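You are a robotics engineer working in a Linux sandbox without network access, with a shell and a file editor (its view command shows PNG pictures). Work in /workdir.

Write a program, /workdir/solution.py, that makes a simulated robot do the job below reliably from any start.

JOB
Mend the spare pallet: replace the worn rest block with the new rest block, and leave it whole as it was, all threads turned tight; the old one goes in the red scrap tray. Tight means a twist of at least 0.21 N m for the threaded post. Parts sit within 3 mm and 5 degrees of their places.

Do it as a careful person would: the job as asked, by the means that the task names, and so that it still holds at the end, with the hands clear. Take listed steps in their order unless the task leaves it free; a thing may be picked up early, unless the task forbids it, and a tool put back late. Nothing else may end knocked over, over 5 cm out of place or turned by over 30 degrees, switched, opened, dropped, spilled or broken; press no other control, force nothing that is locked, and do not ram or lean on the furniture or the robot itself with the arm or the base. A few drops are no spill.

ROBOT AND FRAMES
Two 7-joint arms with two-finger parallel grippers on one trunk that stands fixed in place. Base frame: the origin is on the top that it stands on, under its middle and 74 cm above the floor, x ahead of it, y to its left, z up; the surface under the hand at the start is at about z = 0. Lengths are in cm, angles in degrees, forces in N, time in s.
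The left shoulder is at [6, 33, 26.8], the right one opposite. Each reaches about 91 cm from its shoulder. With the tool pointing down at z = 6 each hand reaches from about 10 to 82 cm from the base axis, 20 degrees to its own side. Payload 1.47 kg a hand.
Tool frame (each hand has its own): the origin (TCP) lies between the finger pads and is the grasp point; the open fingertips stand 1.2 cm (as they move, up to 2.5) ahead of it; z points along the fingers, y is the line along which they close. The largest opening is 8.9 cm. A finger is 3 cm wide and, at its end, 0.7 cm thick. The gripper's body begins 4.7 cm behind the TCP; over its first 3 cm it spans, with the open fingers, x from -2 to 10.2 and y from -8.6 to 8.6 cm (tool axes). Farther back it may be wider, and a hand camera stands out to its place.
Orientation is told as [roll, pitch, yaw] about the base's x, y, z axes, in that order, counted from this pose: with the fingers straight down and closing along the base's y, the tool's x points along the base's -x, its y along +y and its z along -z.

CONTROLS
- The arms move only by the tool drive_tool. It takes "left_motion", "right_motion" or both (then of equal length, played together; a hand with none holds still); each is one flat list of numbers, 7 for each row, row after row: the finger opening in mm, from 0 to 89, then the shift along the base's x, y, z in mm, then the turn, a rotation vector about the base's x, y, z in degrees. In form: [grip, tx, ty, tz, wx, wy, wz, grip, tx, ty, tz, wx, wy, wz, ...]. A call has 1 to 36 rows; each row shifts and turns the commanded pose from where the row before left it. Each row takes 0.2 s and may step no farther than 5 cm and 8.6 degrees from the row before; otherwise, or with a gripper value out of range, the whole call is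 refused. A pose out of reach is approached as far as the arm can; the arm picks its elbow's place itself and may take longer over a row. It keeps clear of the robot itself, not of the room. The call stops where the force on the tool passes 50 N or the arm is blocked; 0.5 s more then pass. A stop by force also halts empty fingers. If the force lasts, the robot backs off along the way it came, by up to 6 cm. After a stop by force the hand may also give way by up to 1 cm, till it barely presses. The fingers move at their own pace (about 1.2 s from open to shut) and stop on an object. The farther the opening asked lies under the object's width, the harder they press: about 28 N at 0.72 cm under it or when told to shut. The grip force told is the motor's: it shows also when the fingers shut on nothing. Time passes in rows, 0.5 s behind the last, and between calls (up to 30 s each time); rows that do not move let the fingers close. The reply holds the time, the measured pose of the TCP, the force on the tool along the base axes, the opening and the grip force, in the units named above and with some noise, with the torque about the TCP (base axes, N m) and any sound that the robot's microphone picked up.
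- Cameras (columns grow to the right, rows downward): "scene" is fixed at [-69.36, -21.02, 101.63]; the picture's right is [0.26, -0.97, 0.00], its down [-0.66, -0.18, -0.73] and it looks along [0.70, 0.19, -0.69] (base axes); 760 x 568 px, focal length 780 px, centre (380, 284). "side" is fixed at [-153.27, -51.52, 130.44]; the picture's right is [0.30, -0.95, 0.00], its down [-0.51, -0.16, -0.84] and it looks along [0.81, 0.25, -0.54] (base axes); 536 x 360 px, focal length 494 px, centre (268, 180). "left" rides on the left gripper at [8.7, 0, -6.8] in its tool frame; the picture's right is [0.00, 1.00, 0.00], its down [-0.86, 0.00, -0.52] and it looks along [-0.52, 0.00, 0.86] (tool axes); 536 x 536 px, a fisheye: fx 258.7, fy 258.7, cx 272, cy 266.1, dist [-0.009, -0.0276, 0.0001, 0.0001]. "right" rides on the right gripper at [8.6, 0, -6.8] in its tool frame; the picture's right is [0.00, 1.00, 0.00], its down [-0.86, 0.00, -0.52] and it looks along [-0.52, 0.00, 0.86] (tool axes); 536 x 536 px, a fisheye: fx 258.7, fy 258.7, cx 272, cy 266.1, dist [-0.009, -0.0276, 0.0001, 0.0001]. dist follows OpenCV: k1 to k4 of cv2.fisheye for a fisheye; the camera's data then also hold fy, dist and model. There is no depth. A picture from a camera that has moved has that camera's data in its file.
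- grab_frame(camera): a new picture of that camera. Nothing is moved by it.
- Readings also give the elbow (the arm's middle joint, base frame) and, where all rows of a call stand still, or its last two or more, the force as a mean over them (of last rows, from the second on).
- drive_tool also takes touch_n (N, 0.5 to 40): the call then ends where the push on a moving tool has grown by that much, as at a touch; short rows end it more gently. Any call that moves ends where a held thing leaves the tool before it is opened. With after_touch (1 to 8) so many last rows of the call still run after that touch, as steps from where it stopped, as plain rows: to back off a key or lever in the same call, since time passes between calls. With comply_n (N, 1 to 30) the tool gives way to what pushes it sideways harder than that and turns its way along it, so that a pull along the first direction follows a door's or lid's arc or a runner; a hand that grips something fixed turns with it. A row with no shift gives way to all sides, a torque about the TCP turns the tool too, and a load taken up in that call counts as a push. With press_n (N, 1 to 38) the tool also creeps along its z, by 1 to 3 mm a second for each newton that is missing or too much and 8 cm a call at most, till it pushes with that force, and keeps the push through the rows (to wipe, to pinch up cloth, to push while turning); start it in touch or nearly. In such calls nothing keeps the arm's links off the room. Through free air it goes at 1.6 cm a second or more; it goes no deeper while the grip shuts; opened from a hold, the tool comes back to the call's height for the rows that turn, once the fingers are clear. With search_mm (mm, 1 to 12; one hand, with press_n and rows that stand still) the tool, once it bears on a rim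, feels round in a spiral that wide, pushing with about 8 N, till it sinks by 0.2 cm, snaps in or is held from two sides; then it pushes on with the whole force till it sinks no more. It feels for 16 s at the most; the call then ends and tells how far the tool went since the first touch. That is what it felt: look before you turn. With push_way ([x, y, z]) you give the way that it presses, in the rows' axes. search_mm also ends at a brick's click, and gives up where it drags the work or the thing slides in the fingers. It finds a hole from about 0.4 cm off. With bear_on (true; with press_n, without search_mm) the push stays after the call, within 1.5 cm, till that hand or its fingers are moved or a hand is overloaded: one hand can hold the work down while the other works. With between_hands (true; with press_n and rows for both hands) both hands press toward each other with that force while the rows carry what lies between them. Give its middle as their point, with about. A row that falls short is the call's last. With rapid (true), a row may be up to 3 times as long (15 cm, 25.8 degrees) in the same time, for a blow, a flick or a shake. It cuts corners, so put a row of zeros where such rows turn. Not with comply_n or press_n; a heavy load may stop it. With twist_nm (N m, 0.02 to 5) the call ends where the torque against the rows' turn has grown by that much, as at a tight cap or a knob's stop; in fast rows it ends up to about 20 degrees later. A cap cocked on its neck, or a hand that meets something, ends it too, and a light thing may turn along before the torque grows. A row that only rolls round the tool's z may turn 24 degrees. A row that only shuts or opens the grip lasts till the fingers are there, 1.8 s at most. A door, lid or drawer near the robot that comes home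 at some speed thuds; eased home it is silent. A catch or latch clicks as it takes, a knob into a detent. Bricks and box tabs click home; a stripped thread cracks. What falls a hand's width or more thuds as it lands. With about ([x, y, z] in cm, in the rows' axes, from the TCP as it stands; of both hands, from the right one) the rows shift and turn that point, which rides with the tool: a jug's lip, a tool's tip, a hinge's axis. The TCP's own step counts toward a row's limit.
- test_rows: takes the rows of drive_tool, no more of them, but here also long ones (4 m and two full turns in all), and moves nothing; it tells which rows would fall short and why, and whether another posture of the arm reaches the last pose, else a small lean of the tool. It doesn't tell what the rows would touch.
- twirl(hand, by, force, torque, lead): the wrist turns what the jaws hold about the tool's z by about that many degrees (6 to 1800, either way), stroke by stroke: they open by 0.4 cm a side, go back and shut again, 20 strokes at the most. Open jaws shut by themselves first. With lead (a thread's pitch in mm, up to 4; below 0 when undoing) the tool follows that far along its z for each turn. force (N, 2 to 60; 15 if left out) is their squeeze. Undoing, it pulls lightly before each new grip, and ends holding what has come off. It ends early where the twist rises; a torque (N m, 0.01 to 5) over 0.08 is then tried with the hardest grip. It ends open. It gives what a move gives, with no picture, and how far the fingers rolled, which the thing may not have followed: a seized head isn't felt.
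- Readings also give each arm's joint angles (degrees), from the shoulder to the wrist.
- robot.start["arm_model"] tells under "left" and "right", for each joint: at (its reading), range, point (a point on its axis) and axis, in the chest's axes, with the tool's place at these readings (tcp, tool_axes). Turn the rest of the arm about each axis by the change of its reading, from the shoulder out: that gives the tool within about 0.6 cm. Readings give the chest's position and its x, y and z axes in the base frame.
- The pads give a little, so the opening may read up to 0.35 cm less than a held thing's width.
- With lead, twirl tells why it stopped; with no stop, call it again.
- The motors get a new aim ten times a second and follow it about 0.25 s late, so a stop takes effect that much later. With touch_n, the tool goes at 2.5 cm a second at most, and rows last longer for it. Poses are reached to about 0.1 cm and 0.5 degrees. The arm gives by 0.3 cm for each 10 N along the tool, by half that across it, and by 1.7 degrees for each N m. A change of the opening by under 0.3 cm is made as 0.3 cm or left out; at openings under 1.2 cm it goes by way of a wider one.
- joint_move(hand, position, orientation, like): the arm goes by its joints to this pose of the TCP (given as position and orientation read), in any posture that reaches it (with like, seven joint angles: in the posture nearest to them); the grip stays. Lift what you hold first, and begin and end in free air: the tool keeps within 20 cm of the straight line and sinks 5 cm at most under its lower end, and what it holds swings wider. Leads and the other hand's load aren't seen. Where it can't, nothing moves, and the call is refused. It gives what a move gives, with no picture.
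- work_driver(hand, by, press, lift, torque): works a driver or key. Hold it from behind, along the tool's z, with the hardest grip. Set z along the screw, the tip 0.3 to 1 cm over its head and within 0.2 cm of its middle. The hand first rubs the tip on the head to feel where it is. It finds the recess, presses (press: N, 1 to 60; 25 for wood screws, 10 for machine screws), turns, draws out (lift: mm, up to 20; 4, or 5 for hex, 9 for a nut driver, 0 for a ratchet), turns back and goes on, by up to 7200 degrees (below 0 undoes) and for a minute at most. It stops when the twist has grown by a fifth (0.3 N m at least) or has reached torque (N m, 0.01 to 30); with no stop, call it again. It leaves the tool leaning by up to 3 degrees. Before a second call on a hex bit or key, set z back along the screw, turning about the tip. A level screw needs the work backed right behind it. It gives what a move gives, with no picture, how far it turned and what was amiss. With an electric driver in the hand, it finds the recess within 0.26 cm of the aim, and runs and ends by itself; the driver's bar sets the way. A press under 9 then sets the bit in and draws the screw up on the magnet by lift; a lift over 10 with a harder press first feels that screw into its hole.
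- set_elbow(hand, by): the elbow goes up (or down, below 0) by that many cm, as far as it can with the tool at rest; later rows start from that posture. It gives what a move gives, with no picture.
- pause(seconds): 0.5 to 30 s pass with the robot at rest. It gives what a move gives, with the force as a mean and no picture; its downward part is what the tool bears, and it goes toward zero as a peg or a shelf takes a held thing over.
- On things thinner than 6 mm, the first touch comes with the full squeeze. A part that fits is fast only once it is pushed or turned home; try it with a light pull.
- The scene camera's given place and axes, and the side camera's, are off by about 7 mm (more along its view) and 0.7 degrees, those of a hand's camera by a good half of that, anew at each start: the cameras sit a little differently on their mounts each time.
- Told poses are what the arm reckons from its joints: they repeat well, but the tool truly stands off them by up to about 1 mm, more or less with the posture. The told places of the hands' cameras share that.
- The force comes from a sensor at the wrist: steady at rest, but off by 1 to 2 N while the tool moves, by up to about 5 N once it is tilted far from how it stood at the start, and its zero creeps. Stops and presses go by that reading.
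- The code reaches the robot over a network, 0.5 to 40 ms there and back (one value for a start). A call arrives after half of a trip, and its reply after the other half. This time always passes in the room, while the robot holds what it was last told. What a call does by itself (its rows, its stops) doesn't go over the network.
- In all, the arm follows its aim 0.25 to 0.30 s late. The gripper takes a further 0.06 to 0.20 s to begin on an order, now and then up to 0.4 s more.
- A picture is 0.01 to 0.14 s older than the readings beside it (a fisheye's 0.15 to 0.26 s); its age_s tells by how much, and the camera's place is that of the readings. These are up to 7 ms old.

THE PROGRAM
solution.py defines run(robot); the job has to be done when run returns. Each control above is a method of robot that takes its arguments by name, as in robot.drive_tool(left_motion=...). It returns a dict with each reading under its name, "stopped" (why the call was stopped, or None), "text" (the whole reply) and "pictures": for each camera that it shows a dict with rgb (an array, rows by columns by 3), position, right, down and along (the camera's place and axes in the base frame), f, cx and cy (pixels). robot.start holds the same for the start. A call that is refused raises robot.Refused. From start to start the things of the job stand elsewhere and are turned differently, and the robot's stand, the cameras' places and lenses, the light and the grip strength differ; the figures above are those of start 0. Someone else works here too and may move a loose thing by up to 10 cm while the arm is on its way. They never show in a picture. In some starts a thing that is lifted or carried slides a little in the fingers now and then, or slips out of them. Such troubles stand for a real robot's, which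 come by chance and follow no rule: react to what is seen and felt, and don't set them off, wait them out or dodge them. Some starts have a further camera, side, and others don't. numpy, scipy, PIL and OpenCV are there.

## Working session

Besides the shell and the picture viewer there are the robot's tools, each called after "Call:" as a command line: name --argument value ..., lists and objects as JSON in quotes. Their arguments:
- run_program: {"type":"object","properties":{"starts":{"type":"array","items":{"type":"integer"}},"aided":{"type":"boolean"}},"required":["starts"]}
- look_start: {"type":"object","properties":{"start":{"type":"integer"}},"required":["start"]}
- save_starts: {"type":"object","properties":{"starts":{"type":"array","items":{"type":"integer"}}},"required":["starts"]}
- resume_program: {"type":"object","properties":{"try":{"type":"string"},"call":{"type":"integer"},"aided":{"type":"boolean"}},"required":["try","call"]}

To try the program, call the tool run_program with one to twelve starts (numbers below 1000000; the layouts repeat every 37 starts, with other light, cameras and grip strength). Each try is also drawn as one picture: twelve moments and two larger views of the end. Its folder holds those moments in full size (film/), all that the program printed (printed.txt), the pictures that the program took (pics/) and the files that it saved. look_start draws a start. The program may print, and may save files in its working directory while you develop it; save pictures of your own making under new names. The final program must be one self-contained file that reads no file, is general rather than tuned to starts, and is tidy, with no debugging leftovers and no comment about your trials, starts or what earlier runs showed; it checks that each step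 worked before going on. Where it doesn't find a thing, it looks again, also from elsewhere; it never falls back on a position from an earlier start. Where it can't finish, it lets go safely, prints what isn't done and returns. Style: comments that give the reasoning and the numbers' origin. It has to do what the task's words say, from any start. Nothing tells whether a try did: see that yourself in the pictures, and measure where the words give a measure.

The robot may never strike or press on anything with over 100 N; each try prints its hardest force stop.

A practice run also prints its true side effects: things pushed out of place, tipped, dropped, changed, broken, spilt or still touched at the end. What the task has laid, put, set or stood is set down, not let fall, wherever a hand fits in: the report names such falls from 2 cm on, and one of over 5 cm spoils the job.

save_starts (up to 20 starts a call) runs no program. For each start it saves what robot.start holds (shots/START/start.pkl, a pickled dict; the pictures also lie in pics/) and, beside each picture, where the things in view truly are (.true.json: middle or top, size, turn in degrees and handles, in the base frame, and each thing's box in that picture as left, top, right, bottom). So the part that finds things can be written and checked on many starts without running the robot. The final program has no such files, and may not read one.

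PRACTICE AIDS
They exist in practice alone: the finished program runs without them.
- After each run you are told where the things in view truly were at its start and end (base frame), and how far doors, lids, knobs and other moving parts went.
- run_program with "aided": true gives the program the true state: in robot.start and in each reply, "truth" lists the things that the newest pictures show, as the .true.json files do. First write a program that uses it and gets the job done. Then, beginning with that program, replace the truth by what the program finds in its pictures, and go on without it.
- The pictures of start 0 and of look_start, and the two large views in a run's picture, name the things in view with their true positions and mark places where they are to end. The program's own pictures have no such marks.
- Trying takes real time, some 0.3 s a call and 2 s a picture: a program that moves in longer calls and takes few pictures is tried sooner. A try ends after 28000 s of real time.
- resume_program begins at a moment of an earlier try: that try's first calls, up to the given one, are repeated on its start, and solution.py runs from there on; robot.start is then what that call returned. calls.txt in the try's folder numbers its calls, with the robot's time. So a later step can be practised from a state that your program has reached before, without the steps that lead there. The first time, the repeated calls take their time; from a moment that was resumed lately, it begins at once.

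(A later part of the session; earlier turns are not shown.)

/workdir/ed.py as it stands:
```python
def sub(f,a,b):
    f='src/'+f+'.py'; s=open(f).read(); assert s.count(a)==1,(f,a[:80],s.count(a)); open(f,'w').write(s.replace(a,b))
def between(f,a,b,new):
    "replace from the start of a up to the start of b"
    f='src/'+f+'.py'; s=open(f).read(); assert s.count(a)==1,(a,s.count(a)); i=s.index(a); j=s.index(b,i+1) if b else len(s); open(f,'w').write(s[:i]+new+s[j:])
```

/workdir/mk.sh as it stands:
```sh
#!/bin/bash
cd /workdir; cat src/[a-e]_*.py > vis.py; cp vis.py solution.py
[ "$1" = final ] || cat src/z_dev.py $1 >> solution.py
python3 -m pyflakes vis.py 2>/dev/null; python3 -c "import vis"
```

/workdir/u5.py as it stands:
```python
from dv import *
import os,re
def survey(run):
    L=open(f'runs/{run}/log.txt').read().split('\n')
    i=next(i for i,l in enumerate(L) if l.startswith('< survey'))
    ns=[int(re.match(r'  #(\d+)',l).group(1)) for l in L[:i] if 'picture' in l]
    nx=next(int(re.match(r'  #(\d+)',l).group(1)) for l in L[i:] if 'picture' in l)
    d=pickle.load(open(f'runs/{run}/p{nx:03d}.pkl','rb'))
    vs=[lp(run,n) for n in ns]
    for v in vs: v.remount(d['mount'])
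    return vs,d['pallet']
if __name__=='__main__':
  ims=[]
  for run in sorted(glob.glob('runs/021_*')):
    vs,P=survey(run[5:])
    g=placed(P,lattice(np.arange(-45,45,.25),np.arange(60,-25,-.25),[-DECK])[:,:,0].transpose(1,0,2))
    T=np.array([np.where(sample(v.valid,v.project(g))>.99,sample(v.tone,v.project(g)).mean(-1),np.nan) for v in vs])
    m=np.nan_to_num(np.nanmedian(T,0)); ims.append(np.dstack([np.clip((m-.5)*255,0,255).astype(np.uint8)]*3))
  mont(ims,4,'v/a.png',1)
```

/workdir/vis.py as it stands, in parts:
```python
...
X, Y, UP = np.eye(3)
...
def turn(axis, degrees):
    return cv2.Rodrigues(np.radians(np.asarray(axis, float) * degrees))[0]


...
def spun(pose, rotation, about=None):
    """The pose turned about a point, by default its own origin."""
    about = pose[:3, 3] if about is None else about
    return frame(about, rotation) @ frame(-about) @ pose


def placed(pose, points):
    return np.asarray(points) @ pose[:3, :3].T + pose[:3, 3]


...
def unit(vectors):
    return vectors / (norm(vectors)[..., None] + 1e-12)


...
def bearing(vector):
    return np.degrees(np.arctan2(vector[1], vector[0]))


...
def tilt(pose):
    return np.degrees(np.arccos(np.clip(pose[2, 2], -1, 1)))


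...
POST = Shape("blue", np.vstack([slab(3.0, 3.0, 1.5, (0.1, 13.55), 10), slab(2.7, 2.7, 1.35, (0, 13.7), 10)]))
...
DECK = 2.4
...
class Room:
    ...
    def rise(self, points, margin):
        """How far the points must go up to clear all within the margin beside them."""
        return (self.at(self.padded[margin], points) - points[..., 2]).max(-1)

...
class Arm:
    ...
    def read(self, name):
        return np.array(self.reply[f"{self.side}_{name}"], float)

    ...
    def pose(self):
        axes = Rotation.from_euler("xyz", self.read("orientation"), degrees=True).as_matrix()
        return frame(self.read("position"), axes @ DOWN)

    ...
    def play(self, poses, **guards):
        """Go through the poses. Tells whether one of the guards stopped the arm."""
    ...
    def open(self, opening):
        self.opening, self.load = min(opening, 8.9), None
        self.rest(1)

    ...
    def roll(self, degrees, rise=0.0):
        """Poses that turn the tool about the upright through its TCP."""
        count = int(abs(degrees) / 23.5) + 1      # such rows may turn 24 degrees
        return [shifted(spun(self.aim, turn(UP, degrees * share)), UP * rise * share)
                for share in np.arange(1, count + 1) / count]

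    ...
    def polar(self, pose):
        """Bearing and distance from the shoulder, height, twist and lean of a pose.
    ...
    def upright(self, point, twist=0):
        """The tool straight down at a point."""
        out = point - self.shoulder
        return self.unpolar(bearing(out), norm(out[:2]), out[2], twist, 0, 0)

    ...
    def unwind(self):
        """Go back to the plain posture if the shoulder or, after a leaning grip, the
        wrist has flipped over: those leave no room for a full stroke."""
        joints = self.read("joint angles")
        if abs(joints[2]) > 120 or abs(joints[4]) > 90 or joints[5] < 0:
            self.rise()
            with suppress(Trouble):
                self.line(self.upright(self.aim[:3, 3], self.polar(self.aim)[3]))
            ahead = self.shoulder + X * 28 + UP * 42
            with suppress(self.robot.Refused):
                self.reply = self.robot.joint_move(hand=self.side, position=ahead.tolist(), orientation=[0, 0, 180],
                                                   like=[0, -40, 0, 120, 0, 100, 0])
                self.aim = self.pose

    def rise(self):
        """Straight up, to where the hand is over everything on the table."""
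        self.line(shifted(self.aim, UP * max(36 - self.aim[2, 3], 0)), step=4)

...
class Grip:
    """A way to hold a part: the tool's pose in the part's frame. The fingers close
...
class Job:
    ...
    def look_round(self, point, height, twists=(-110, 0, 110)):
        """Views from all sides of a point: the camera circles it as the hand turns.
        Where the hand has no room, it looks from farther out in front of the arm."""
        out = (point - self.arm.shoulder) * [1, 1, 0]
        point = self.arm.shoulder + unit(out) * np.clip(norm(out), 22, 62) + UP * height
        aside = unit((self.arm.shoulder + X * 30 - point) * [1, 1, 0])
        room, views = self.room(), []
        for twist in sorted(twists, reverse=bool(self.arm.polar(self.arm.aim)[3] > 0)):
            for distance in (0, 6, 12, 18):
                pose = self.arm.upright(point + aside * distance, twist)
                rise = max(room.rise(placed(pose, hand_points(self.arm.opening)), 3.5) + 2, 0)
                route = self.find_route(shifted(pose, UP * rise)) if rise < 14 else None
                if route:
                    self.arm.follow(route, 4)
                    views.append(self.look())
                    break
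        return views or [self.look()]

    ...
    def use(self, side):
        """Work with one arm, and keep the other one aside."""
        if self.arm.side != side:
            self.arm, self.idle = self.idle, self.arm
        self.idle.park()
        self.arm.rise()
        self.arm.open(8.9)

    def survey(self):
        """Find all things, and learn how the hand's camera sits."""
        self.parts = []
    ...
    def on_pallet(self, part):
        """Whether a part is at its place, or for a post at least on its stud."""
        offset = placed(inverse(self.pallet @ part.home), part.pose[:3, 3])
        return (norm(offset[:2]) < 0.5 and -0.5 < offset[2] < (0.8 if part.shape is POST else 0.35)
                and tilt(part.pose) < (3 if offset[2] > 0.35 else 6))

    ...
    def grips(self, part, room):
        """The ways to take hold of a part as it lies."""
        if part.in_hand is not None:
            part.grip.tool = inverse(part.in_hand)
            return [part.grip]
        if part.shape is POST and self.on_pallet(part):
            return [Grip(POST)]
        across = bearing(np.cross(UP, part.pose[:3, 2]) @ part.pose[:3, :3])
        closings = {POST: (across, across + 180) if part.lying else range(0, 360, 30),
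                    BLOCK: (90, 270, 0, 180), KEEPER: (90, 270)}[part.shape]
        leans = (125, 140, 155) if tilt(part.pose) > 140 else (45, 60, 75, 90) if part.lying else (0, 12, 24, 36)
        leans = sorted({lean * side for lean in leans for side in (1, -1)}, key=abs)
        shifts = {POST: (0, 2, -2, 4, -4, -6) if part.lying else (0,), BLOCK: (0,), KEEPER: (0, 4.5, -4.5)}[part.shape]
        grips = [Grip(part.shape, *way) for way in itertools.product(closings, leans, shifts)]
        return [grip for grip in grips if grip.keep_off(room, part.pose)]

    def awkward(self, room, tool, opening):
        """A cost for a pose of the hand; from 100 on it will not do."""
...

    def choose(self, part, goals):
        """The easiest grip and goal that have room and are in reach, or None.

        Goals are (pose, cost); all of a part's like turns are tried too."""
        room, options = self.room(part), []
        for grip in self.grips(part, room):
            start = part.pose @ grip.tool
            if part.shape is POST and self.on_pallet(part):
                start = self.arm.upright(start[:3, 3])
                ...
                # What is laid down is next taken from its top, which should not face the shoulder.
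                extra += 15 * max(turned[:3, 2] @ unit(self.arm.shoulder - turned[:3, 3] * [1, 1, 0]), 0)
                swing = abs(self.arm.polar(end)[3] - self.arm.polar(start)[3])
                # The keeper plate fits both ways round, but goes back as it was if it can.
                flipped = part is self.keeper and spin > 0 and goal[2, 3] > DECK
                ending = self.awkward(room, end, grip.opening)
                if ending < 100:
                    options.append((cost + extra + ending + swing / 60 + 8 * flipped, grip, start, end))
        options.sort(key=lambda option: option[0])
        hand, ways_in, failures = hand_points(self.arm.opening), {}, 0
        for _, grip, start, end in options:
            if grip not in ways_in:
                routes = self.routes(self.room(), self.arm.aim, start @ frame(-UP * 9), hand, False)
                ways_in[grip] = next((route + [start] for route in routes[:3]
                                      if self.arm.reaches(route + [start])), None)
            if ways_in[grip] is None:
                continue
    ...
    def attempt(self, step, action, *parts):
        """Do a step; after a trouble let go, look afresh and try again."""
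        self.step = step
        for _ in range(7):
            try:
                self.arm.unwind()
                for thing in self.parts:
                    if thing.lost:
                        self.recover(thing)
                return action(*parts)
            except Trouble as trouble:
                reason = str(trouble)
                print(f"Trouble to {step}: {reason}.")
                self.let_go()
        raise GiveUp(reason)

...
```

```bash
cd /workdir && cat src/a_head.py src/c_room.py src/z_dev.py; cat lg.sh sm.sh x_drop.py u21.py u22.py
```

```text
"""Mend the spare pallet: swap its worn rest block for the new one.

The leaflet gives the build: the block sits on two dowels, the keeper plate goes
over the block and two studs, and two posts screw onto the studs. So the arm on
the pallet's side takes off posts and keeper, stands them on bare table, sets the
worn block down in the tray, and builds the pallet up again round the new block.

Everything is found in the pictures, anew before each grip and each fit. Lengths
are in cm, angles in degrees, forces in N; poses are 4 x 4 matrices in the base
frame. The sizes of the parts are measured ones.
"""
import itertools
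from contextlib import suppress

import cv2
import numpy as np
from scipy import ndimage
from scipy.optimize import least_squares
from scipy.spatial.transform import Rotation

X, Y, UP = np.eye(3)


class Trouble(Exception):
    """A step did not work; it may be tried again after a fresh look."""


class GiveUp(Exception):
    """The job cannot be finished."""


# ---------------------------------------------------------------- geometry

def turn(axis, degrees):
    return cv2.Rodrigues(np.radians(np.asarray(axis, float) * degrees))[0]


def frame(position=(0, 0, 0), axes=None):
    pose = np.eye(4)
    pose[:3, 3] = position
    if axes is not None:
        pose[:3, :3] = axes
    return pose


def level(position, yaw):
    return frame(position, turn(UP, yaw))


def nudge(six):
    """The pose for a shift and a rotation vector."""
    return frame(six[:3], turn(six[3:], 1))


def shifted(pose, by):
    return frame(by) @ pose


def spun(pose, rotation, about=None):
    """The pose turned about a point, by default its own origin."""
    about = pose[:3, 3] if about is None else about
    return frame(about, rotation) @ frame(-about) @ pose


def placed(pose, points):
    return np.asarray(points) @ pose[:3, :3].T + pose[:3, 3]


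def inverse(pose):
    return frame(-pose[:3, 3] @ pose[:3, :3], pose[:3, :3].T)


def turn_between(first, second):
    return Rotation.from_matrix(second[:3, :3] @ first[:3, :3].T).as_rotvec(degrees=True)


def norm(vectors):
    return np.linalg.norm(vectors, axis=-1)


def unit(vectors):
    return vectors / (norm(vectors)[..., None] + 1e-12)


def wrap(degrees):
    return (degrees + 180) % 360 - 180


def bearing(vector):
    return np.degrees(np.arctan2(vector[1], vector[0]))


def heading(degrees):
    return turn(UP, degrees)[:, 0]


def tilt(pose):
    return np.degrees(np.arccos(np.clip(pose[2, 2], -1, 1)))


def gap(first, second):
    """The level distance between two poses."""
    return norm(first[:2, 3] - second[:2, 3])


def lattice(xs, ys, zs):
    return np.stack(np.meshgrid(xs, ys, zs, indexing="ij"), -1)


def square(centre, reach, step, heights):
    offsets = np.arange(-reach, reach + step / 2, step)
    return lattice(centre[0] + offsets, centre[1] + offsets, heights)


def slab(length, width, corner, heights, facets=1):
    """Vertices of an upright prism whose corners are cut off in so many facets."""
    angles = np.radians(np.linspace(0, 90, facets + 1))
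    quarter = [length / 2 - corner, width / 2 - corner] + corner * np.c_[np.cos(angles), np.sin(angles)]
    return np.array([(x * sx, y * sy, z) for x, y in quarter
                     for sx in (1, -1) for sy in (1, -1) for z in heights])


# ---------------------------------------------------------------- the things

class Shape:
    """A thing as convex pieces of one colour. Its origin is the middle of its
    underside, its x runs along its length; all are alike after half a turn."""

    def __init__(self, colour, *pieces):
        self.colour, self.pieces = colour, pieces
        self.vertices = np.vstack(pieces)
        self.size = np.ptp(self.vertices, axis=0)
        self.middle = UP * self.size[2] / 2
        self.core = np.vstack([
            piece.mean(0) + lattice(*[(-0.3, 0, 0.3)] * 3).reshape(-1, 3) * np.ptp(piece, axis=0)
            for piece in pieces])


POST = Shape("blue", np.vstack([slab(3.0, 3.0, 1.5, (0.1, 13.55), 10), slab(2.7, 2.7, 1.35, (0, 13.7), 10)]))
KEEPER = Shape("brass", slab(16.0, 5.4, 0.7, (0, 1.0), 3))
BLOCK = Shape("black", slab(7.2, 5.2, 0.35, (0, 1.2)),
              np.vstack([slab(5.4, 3.4, 0.35, (1.2, 6.25)), slab(4.7, 2.7, 0, (6.6,))]))
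TRAY = Shape("red", slab(15.0, 13.0, 1.0, (0, 5.0), 3))
FLOOR = 0.4               # the height of the tray's floor

# The pallet's frame is the block's seat on the deck, with x through both studs
# and y toward the brass bar. The four black holes in the deck's corners show
# where it is even when it is stripped.
DECK = 2.4
PALLET_MIDDLE = np.array([0, 5.25, 0])
HOLES = PALLET_MIDDLE + np.array([(x, y, 0) for x in (-13.2, 13.2) for y in (-7.45, 7.45)])
HOLE_RADIUS = 0.5
STUDS = (-6.0, 6.0)
BAR, BAR_SIZE = np.array([0, 10.5, 0]), (17, 4, 1.4)
RESTS = np.array([0, DECK])       # what things stand on


# ---------------------------------------------------------------- keeping clear

def box_points(xs, ys, zs, spacing=1.5):
    return lattice(*[np.linspace(*span, int(abs(span[1] - span[0]) / spacing) + 2)
                     for span in (xs, ys, zs)]).reshape(-1, 3)


def hand_points(opening):
    """Points all over the hand, in the tool's frame."""
    inner = opening / 2
    finger = np.vstack([box_points((-1.5, 1.5), (inner, inner + 0.8), (fingertip(opening), -1.5)),
                        box_points((-1.8, 1.8), (inner, inner + 3.0), (-2.0, -4.7))])
    body = box_points((-2.0, 4.0), (-6.5, 6.5), (-4.7, -7.7))
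    wrist = box_points((-4.5, 4.5), (-5.5, 5.5), (-8.0, -24.0), 3)
    camera = box_points((4.0, 10.4), (-1.8, 1.8), (-5.0, -10.0))
    return np.vstack([finger, finger * [1, -1, 1], body, wrist, camera])


def shape_points(shape):
    return np.vstack([box_points(*np.c_[piece.min(0), piece.max(0)]) for piece in shape.pieces])


class Room:
    """How high things reach over each spot of the table."""

    STEP = 0.5
    GRID = lattice(np.arange(-25, 85, STEP), np.arange(-80, 80, STEP), [0])[:, :, 0]
    MARGINS = (0, 1, 2, 3.5)

    def __init__(self, boxes, other=0):
        self.heights = np.zeros(self.GRID.shape[:2]) + other
        for pose, size in boxes:
            corners = placed(pose, slab(size[0], size[1], 0, (0, size[2])))
            cover = np.zeros(self.heights.shape, np.uint8)
            cv2.fillConvexPoly(cover, cv2.convexHull(self.cells(corners)[:, ::-1].astype(np.int32)), 1)
            self.heights = np.maximum(self.heights, cover * corners[:, 2].max())
        self.padded = {}
        for margin in self.MARGINS:
            cells = 2 * int(margin / self.STEP) + 1
            disc = cv2.getStructuringElement(cv2.MORPH_ELLIPSE, (cells, cells))
            self.padded[margin] = cv2.dilate(self.heights, disc)

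    @classmethod
    def cells(cls, points):
        cells = np.rint((points - cls.GRID[0, 0])[..., :2] / cls.STEP).astype(int)
        return np.clip(cells, 0, np.array(cls.GRID.shape[:2]) - 1)

    @classmethod
    def at(cls, chart, points):
        return chart[tuple(np.moveaxis(cls.cells(points), -1, 0))]

    def rise(self, points, margin):
        """How far the points must go up to clear all within the margin beside them."""
        return (self.at(self.padded[margin], points) - points[..., 2]).max(-1)

    def tightness(self, points):
        """0 with room all round, more the nearer something is, 100 for a touch."""
        costs = zip(self.MARGINS, (100, 8, 3, 1))
        return next((cost for margin, cost in costs if self.rise(points, margin) > 0), 0)


def column(x, y, width, height):
    """Boxes that together cover a round column."""
    return [(level([x, y, 0], yaw), (width, 0.42 * width, height)) for yaw in (0, 45, 90, 135)]


# The robot's own fixed parts: the mast's round foot, the plate on it, its pole,
# which leans backward, and the two arms' columns.
ROBOT_BOXES = (column(0, 0, 9.6, 8) + [(frame([-1.6, 0, 0]), (18.8, 6, 12)), (frame([-6, 0, 0]), (18, 6, 60))]
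               + column(6, 33, 12.5, 30) + column(6, -33, 12.5, 30))


def table_tones(views):
    """For each view, its colours over the room's grid, and where it shows them."""
    pixels = [view.project(Room.GRID) for view in views]
    return [(sample(view.tone, spots), sample(view.valid, spots) > 0.99) for view, spots in zip(views, pixels)]


def bare_table(views, pallet):
    """Where on the room's grid at least two views show the table's own colour."""
    beside = box_distance(pallet @ frame(PALLET_MIDDLE - UP * DECK), (30, 18.5, 1), Room.GRID)
    votes = np.zeros(beside.shape)
    for tone, valid in table_tones(views):
        tone = cv2.GaussianBlur(tone, (0, 0), 0.7) + 1e-3
        table = valid & (beside > 1) & (beside < 8)
        if table.sum() < 200:
            continue
        tone /= np.median(tone[table], 0)
        # The faintest thing on the table, the grey stand, differs by 10 % in hue;
        # the table's own shading stays within a quarter of its brightness.
        bright = tone.mean(2)
        votes = votes + valid * (np.ptp(tone, axis=2) < 0.055 * bright) * (np.abs(bright - 1) < 0.25)
    return ~ndimage.binary_opening(votes < 2, iterations=2)


def find_leaflet(views, pallet):
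    """Boxes that cover the leaflet, none if it is not seen. It is an A3 board that
    leans back by 27 degrees. Its foot is a 42 cm line on the table, which faces
    the pallet and has the brighter paper behind it in all views."""
    tones, valid = zip(*table_tones(views))
    bright = np.ma.median(np.ma.array(np.mean(tones, 3), mask=~np.array(valid)), 0).filled(np.nan)
    best, foot = 0.6, None
    for yaw in range(0, 360, 2):
        facing = level(pallet[:3, 3] * [1, 1, 0], yaw)
        grid = placed(facing, lattice(np.arange(-45, 45, 1.0), np.arange(12, 50, 0.5), [0])[:, :, 0])
        strips = Room.at(bright, grid)
        steps = np.nan_to_num(ramp(strips[:, 3:] - strips[:, :-3], 0.05, 0.25))
        score = ndimage.uniform_filter1d(steps, 42, 0, mode="constant")[21:-21]
        if score.max() > best:
            along, out = np.unravel_index(np.argmax(score), score.shape)
            best, foot = score.max(), level(grid[along + 21, out + 1], yaw)
    if foot is None:
        return []
    return [(foot @ frame(Y * (front + 20) / 2), (44, 20 - front, min(2 * front + 4, 27)))
            for front in range(0, 14, 2)]


# ---- practice logging
import pickle, time, traceback
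_log = open("log.txt", "w")
np.set_printoptions(suppress=True, linewidth=250, precision=2)
def LOG(*a): print(*a, file=_log, flush=True)
class _Proxy:
    def __init__(s, r): s.r = r; s.start = r.start; s.Refused = r.Refused; s.n = 0; s.job = None; s.truth = []
    def __getattr__(s, name):
        def call(**k):
            r = getattr(s.r, name)(**k); s.n += 1
            if r.get('truth'): s.truth = r['truth']
            if name == 'drive_tool':
                h = 'left' if 'left_motion' in k else 'right'
                LOG(f"  #{s.n} t{r['t']} n{len(k[h+'_motion'])//7}", *[f"{a}={b}" for a, b in k.items() if 'motion' not in a], r[h+'_position'], r[h+'_orientation'], 'F', r.get(h+'_mean force', r[h+'_force']), 'T', r[h+'_wrist_torque'][2], 'w', r[h+'_gripper_width'], r[h+'_gripper_force'], 'q', [round(q) for q in r[h+'_joint angles']], 'e', [round(q) for q in r[h+'_elbow']], ('STOP ' + r['stopped'][11:90]) if r['stopped'] else '', *[l for l in r['text'].split('\n') if l.startswith(('heard', 'the '))])
            elif name == 'grab_frame':
                LOG(f"  #{s.n} picture")
                p = dict(r['pictures'][k['camera']]); p['rgb'] = cv2.imencode('.png', p['rgb'])[1]
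                pickle.dump(dict(p=p, tool=s.job.arm.pose, w=s.job.arm.read('gripper_width'), mount=s.job.mount.copy(), truth=r.get('truth'), pallet=s.job.pallet, parts=[(q.name, q.pose, q.in_hand) for q in s.job.parts]), open(f'p{s.n:03d}.pkl', 'wb'))
            elif name in ('set_elbow', 'joint_move'):
                h = k['hand']; LOG(f"  #{s.n} {'ELBOW' if name == 'set_elbow' else 'JOINT'} t{r['t']}", r[h+'_position'], r[h+'_orientation'], 'q', [round(q) for q in r[h+'_joint angles']], 'e', r[h+'_elbow'], r['stopped'], r['text'][:100].replace('\n', ' '))
            else: LOG(f"  #{s.n} {name}", r['text'][:230])
            return r
        return call
def _truth(s): return ' '.join(f"{t['name'][:4]}{t['centre']}y{t['yaw']}t{t['tilt']}" for t in s.truth if 'centre' in t and any(k in t['name'] for k in ('block','threaded','keeper')))
def _fmt(v):
    if isinstance(v, Part): return f"<{v.name} {_fmt(v.pose)}{' LOST' if v.lost else ''}{' hand ' + _fmt(v.in_hand) if v.in_hand is not None else ''}>"
    if isinstance(v, Grip): return f"<grip w{v.width:.1f} {v.tool[:3,3]} lean{180-tilt(v.tool):.0f} c{v.cost:.1f}>"
    if isinstance(v, np.ndarray) and v.shape == (4, 4): return f"{v[:3,3]}y{bearing(v[:3,0]):.1f}t{tilt(v):.1f}"
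    if isinstance(v, (list, tuple)): return '(' + ' '.join(_fmt(x) for x in v[:5]) + ')'
    if isinstance(v, View): return 'view'
    if isinstance(v, (float, np.floating)): return f'{v:.2f}'
    return '' if callable(v) or isinstance(v, Shape) else str(v)
def _wrap(owner, name, before=True):
    f = getattr(owner, name) if owner else globals()[name]
    def g(*a, **k):
        args = a[1:] if owner else a
        if before: LOG('>', name, *map(_fmt, args))
        t = time.process_time()
        try: r = f(*a, **k)
        except (Trouble, GiveUp) as e: LOG('!!', name, e); raise
        if name == 'recover': LOG('TRUTH', _fmt(args[0].middle), _truth(a[0].robot))
        if name == 'inspect': LOG('INSPECT', *[_fmt(q) for q in a[0].parts])
        LOG('<', name, *[_fmt(x) for x in args if isinstance(x, Part)], '=', _fmt(r), ('pallet ' + _fmt(a[0].pallet)) if name in ('check_pallet', 'survey') else '', f'cpu{time.process_time()-t:.1f}' if time.process_time() - t > 1 else '')
        return r
    if owner: setattr(owner, name, g)
    else: globals()[name] = g
for _n in 'attempt survey drag recover find_bore take fit_on set_down release let_go unscrew run_in tighten creep'.split(): _wrap(Job, _n)
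for _n in 'choose confirm sight_load check_pallet discover inspect'.split(): _wrap(Job, _n, False)
for _n in ('search', 'fit_pallet'): _wrap(None, _n, False)
_ti = Trouble.__init__
def _ti2(self, *a): LOG('TROUBLE', *a); _ti(self, *a)
Trouble.__init__ = _ti2
_init = Job.__init__
def _init2(self, robot): _init(self, robot); robot.job = self
Job.__init__ = _init2
_run = run
def run(robot):
    p = _Proxy(robot)
    try: _run(p)
    except Exception: LOG(traceback.format_exc()); raise
    finally:
        j = p.job
        if getattr(j, 'bare', None) is not None: pickle.dump(dict(bare=j.bare, other=j.other, mount=j.mount), open('room.pkl', 'wb'))

_follow = Arm.follow
def _f2(self, *a):
    _follow(self, *a); LOG('drift', (self.pose - self.aim)[:3, 3], turn_between(self.aim, self.pose))
Arm.follow = _f2
#!/bin/bash
# compact log: ./lg.sh dir [from] [to]
f=runs/$1/log.txt
awk -v a=${2:-0} -v b=${3:-99999} '/^  #/{n=substr($1,2)+0} n>=a && n<=b' $f | grep -v 'test_rows' | sed -e 's/ q \[.*\] / /; s/ q \[[^]]*\]//; s/, / /g; s/  */ /g' | cut -c1-${W:-200}
#!/bin/bash
# summary of drops and troubles
for d in runs/$1*; do echo "== $d"; grep -E '^(DROP|TROUBLE|< recover|TRUTH|> drag|Traceback|[A-Za-z]*Error)|left the tool' $d/log.txt | python3 -c "
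import sys,re,numpy as np
for l in sys.stdin:
    l=re.sub(r' +',' ',l.strip()).replace(', ',' ')
    if l.startswith('TRUTH'):
        m=np.array(re.search(r'\[(.*?)\]',l).group(1).split(),float)
        T=re.findall(r'(\w+) ?\[([^\]]*)\](y\S+)',l[l.index(']')+1:])
        if T:
            t=min(T,key=lambda t:np.linalg.norm(np.array(t[1].split(),float)-m)); print('   truth',t[0],t[2],'err',np.round(m-np.array(t[1].split(),float),1))
    elif 'left the tool' in l: print(' NATURAL',l[:60])
    else: print(' '+l[:90].replace('= None',''))
" | uniq -c | sed 's/^ *1 //' | head -${N:-40}; done

_P=dict(zip(('take post','take the keeper','put the worn','put the new','put the keeper','screw post'),PROB))
def _travel(self, goal, part=None):
    if not hasattr(self,'_rng'):
        self._rng=np.random.default_rng(int(abs(self.robot.start['left_position'][0]*1000+self.new.pose[0,3]*100))+SEED); self._seen=set()
    key=next((k for k in _P if self.step.startswith(k)),None) if part else None
    if key is None or self.step in self._seen: return _travel0(self,goal,part)
    self._seen.add(self.step)
    if self._rng.random()>_P[key]: return _travel0(self,goal,part)
    share=self._rng.uniform(0.1,0.9); route=self.find_route(goal,part)
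    if not route: return _travel0(self,goal,part)
    a=self.arm; o,l=a.opening,a.load; rows0=a.rows
    def rows(poses):
        r=rows0(poses)
        if norm((poses[-1]-end)[:3,3])<1e-6:
            for i in range(max(len(poses)-4,0),len(poses)): r[7*i]=(l+0.35)*10
        return r
    route=route[:max(int(len(route)*share),2)]; end=route[-1]
    a.load=None; a.rows=rows
    try: a.follow(route,1.6)
    finally: del a.rows
    LOG('DROP',key,round(share,2),_fmt(a.pose@part.in_hand))
    a.rest(2); a.load=l
    if not a.holds(): raise Trouble('it slipped out of the fingers')
    _travel0(self,goal,part)
_travel0=Job.travel; Job.travel=_travel
from u9 import *
import sys
def state(run,n):
    j=setup(run); v=lp(run,n); j.pallet=v.pallet
    for q,(nm,p,h) in zip(j.parts,v.parts): q.pose=p; q.in_hand=h
    d=pickle.load(open(f'runs/{run}/room.pkl','rb')); j.bare,j.other=d['bare'],d['other']
    j.reserved=j.spots(j.keeper)[0][0][:3,3]
    return j
if __name__=='__main__':
    j=state(sys.argv[1],int(sys.argv[2])); q=j.parts[int(sys.argv[3])]; print(q.name,F(q.pose))
    room=j.room(q)
    for way in itertools.product((90,270),(0,12,-12,24,-24),(0,4.5,-4.5,6,-6)):
        g=Grip(q.shape,*way); ok=g.keep_off(room,q.pose); T=q.pose@g.tool
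        P=placed(T,hand_points(g.opening)); r=Room.at(room.padded[0],P)-P[:,2]; i=r.argmax()
        print(way,ok,round(g.cost,1),round(j.awkward(room,T,g.opening)),hand_points(g.opening)[i],P[i],round(r[i],2),round(j.arm.polar(T)[3]))
from u21 import *
import sys
run=sys.argv[1]; j=state(run,int(sorted(glob.glob(f'runs/{run}/p*.pkl'))[int(sys.argv[2])][-7:-4])); q=j.parts[int(sys.argv[3])]; q.in_hand=None; print(F(q.pose))
def why(q,goals):
    room=j.room(q); G=j.grips(q,room); print('grips',len(G))
    for g in G:
        T=q.pose@g.tool; P=placed(T,hand_points(g.opening)); r=Room.at(room.padded[0],P)-P[:,2]; i=r.argmax()
        a=j.awkward(room,T,g.opening)
        best=min((j.awkward(room,spun(goal,turn(UP,s),placed(goal,q.shape.middle))@g.tool,g.opening) for goal,_ in goals for s in range(0,360,30)))
        if tilt(T)>90: print(f"w{g.width:.1f} lean{180-tilt(T):.0f} tw{j.arm.polar(T)[3]:.0f} a{a:.0f} end{best:.0f}",hand_points(g.opening)[i],P[i],round(r[i],1))
why(q,j.spots(q))
print([ (n.name,F(n.pose)) for n in j.parts])
```

```bash
cd /workdir && cat > e1.py <<'EOF'
from ed import *
sub('e_job','''        self.arm.rise()
        self.arm.open(8.9)
''','''        self.arm.rise()
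        self.arm.open(8.9)
        # A hand starts about half a turn twisted; only its joint tells which way round.
        self.arm.play(self.arm.roll(-0.4 * self.arm.read("joint angles")[6]))
''')
sub('d_arm','''        if abs(joints[2]) > 120 or abs(joints[4]) > 90 or joints[5] < 0:''','''        if abs(joints[2]) > 120 or abs(joints[4]) > 90 or joints[5] < 0 or abs(joints[6]) > 170:''')
sub('e_job','''        out = (point - self.arm.shoulder) * [1, 1, 0]
        point = self.arm.shoulder + unit(out) * np.clip''','''        self.arm.unwind()
        out = (point - self.arm.shoulder) * [1, 1, 0]
        point = self.arm.shoulder + unit(out) * np.clip''')
between('e_job','''    def choose(self, part, goals):''','''        options.sort(key=lambda option''','''    def turned_goals(self, room, part, goals):
        """The goals, given as (pose, cost), in all turns that serve as well."""
        any_way_round = tilt(goals[0][0]) < 1 if part.shape is POST else part.lying
        found = []
        for (goal, cost), spin in itertools.product(goals, range(0, 360, 30 if any_way_round else 180)):
            goal = spun(goal, turn(UP, spin), placed(goal, part.shape.middle))
            if part is self.keeper and spin and goal[2, 3] > DECK:
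                cost += 8         # it fits both ways round, but goes back as it was if it can
            if tilt(goal) > 40:   # what is laid down must then be within the hand's reach from its top
                grips = [Grip(part.shape, across(goal) + way, lean) for way in (0, 180) for lean in (45, -45)]
                later = min(self.awkward(room, goal @ grip.tool, grip.opening) for grip in grips)
                if later >= 100:
                    continue
                cost += later
            found.append((goal, cost))
        return found

    def choose(self, part, goals):
        """The easiest grip and goal that have room and are in reach, or None."""
        room, options = self.room(part), []
        goals = self.turned_goals(room, part, goals)
        for grip in self.grips(part, room):
            start = part.pose @ grip.tool
            if part.shape is POST and self.on_pallet(part):
                start = self.arm.upright(start[:3, 3])
            cost = grip.cost + self.awkward(room, start, grip.opening)
            for goal, extra in goals if cost < 100 else ():
                end = goal @ grip.tool
                swing = abs(self.arm.polar(end)[3] - self.arm.polar(start)[3])
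                ending = self.awkward(room, end, grip.opening)
                if ending < 100:
                    options.append((cost + extra + ending + swing / 60, grip, start, end))
''')
sub('e_job','''        across = bearing(np.cross(UP, part.pose[:3, 2]) @ part.pose[:3, :3])
        closings = {POST: (across, across + 180) if part.lying else range(0, 360, 30),''','''        closings = {POST: across(part.pose) + np.array([0, 180]) if part.lying else range(0, 360, 30),''')
sub('a_head','''def gap(first, second):''','''def across(pose):
    """The bearing, in its own frame, of the level line across a thing that lies."""
    return bearing(np.cross(UP, pose[:3, 2]) @ pose[:3, :3])


def gap(first, second):''')
EOF
python3 e1.py && grep -n "across" src/*.py | head -20; ./mk.sh; ls runs | tail -12; cat u9.py
```

```text
src/a_head.py:101:def across(pose):
src/a_head.py:102:    """The bearing, in its own frame, of the level line across a thing that lies."""
src/b_vis.py:100:    across = np.linalg.svd(ahead[None])[2][1:]
src/b_vis.py:103:        return (points - eye) @ across.T / np.maximum((points - eye) @ ahead, 0.1)[:, None]
src/b_vis.py:164:    # To a fraction of a pixel: the light across the edge is a blend of the light
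src/e_job.py:368:        closings = {POST: across(part.pose) + np.array([0, 180]) if part.lying else range(0, 360, 30),
src/e_job.py:398:                grips = [Grip(part.shape, across(goal) + way, lean) for way in (0, 180) for lean in (45, -45)]
028_start71
028_start72
029_start72
029_start79
030_start74
030_start77
030_start80
030_start81
030_start82
030_start83
030_start84
030_start85
from u5 import *
from u7 import job
class R:
    def __init__(s,side,tool):
        e=Rotation.from_matrix(tool[:3,:3]@DOWN).as_euler('xyz',degrees=True)
        s.start={f'{h}_{k}':v for h in('left','right') for k,v in dict(position=tool[:3,3] if h==side else [29,33 if h=='left' else -33,36],orientation=e,gripper_width=8.9).items()}
    def test_rows(s,**k): return {'text':'ok'}
def setup(run):
    vs,P=survey(run); ns=sorted(glob.glob(f'runs/{run}/p[0-9]*.pkl')); v=lp(run,int(ns[len(vs)][-7:-4])); j=job(v)
    side='left' if P[1,3]>0 else 'right'; r=R(side,vs[-1].tool); j.arm=Arm(r,side); j.idle=Arm(r,'left' if side=='right' else 'right')
    j.posts=j.parts[:2]; j.keeper,j.worn,j.tray,j.new=j.parts[2:]
    j.bare,j.leaflet=bare_table(vs,P),find_leaflet(vs,P)
    known = ndimage.distance_transform_edt(Room(j.boxes()).heights == 0) * Room.STEP
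    j.other = 3.0 * ~j.bare * (known > 1.5)
    return j
if __name__=='__main__':
  ims=[];seen=set()
  for run in sorted(glob.glob('runs/02[01]_*')+glob.glob('runs/01[6-9]_*'))[::-1]:
    s=int(run.split('start')[1])
    if s in seen: continue
    try: j=setup(run[5:])
    except Exception as e: continue
    seen.add(s); out=f'{s}'
    j.reserved=j.spots(j.keeper)[0][0][:3,3]
    for q in j.posts+[j.keeper]:
        sp=j.spots(q); g,goal=j.choose(q,sp); q.pose=goal; out+=f" {(inverse(j.pallet)@goal)[:2,3].round()} c{sp[0][1]:.0f} l{180-tilt(g.tool):.0f} z{g.tool[2,3]:.2f} t{j.room(q).tightness(placed(goal@g.tool,hand_points(g.opening)))}"
    j.worn.pose=j.tray.pose@frame(UP*.4)
    g,goal=j.choose(j.new,[(j.pallet,0)]); out+=f" new l{180-tilt(g.tool):.0f} z{g.tool[2,3]:.2f} w{g.width:.1f} t{j.room(j.new).tightness(placed(j.new.pose@g.tool,hand_points(g.opening)))} tw{j.arm.polar(j.new.pose@g.tool)[3]:.0f}"
    print(out)
    H=j.room().heights; im=np.dstack([np.clip(H*25,0,255),np.clip(H*9,0,255),j.bare*90]).astype(np.uint8)[::-1,::-1]; ims.append(im.copy()); cv2.putText(ims[-1],str(s),(3,20),0,.7,(255,255,255),2)
  mont(ims,5,'v/a.png',1)
```

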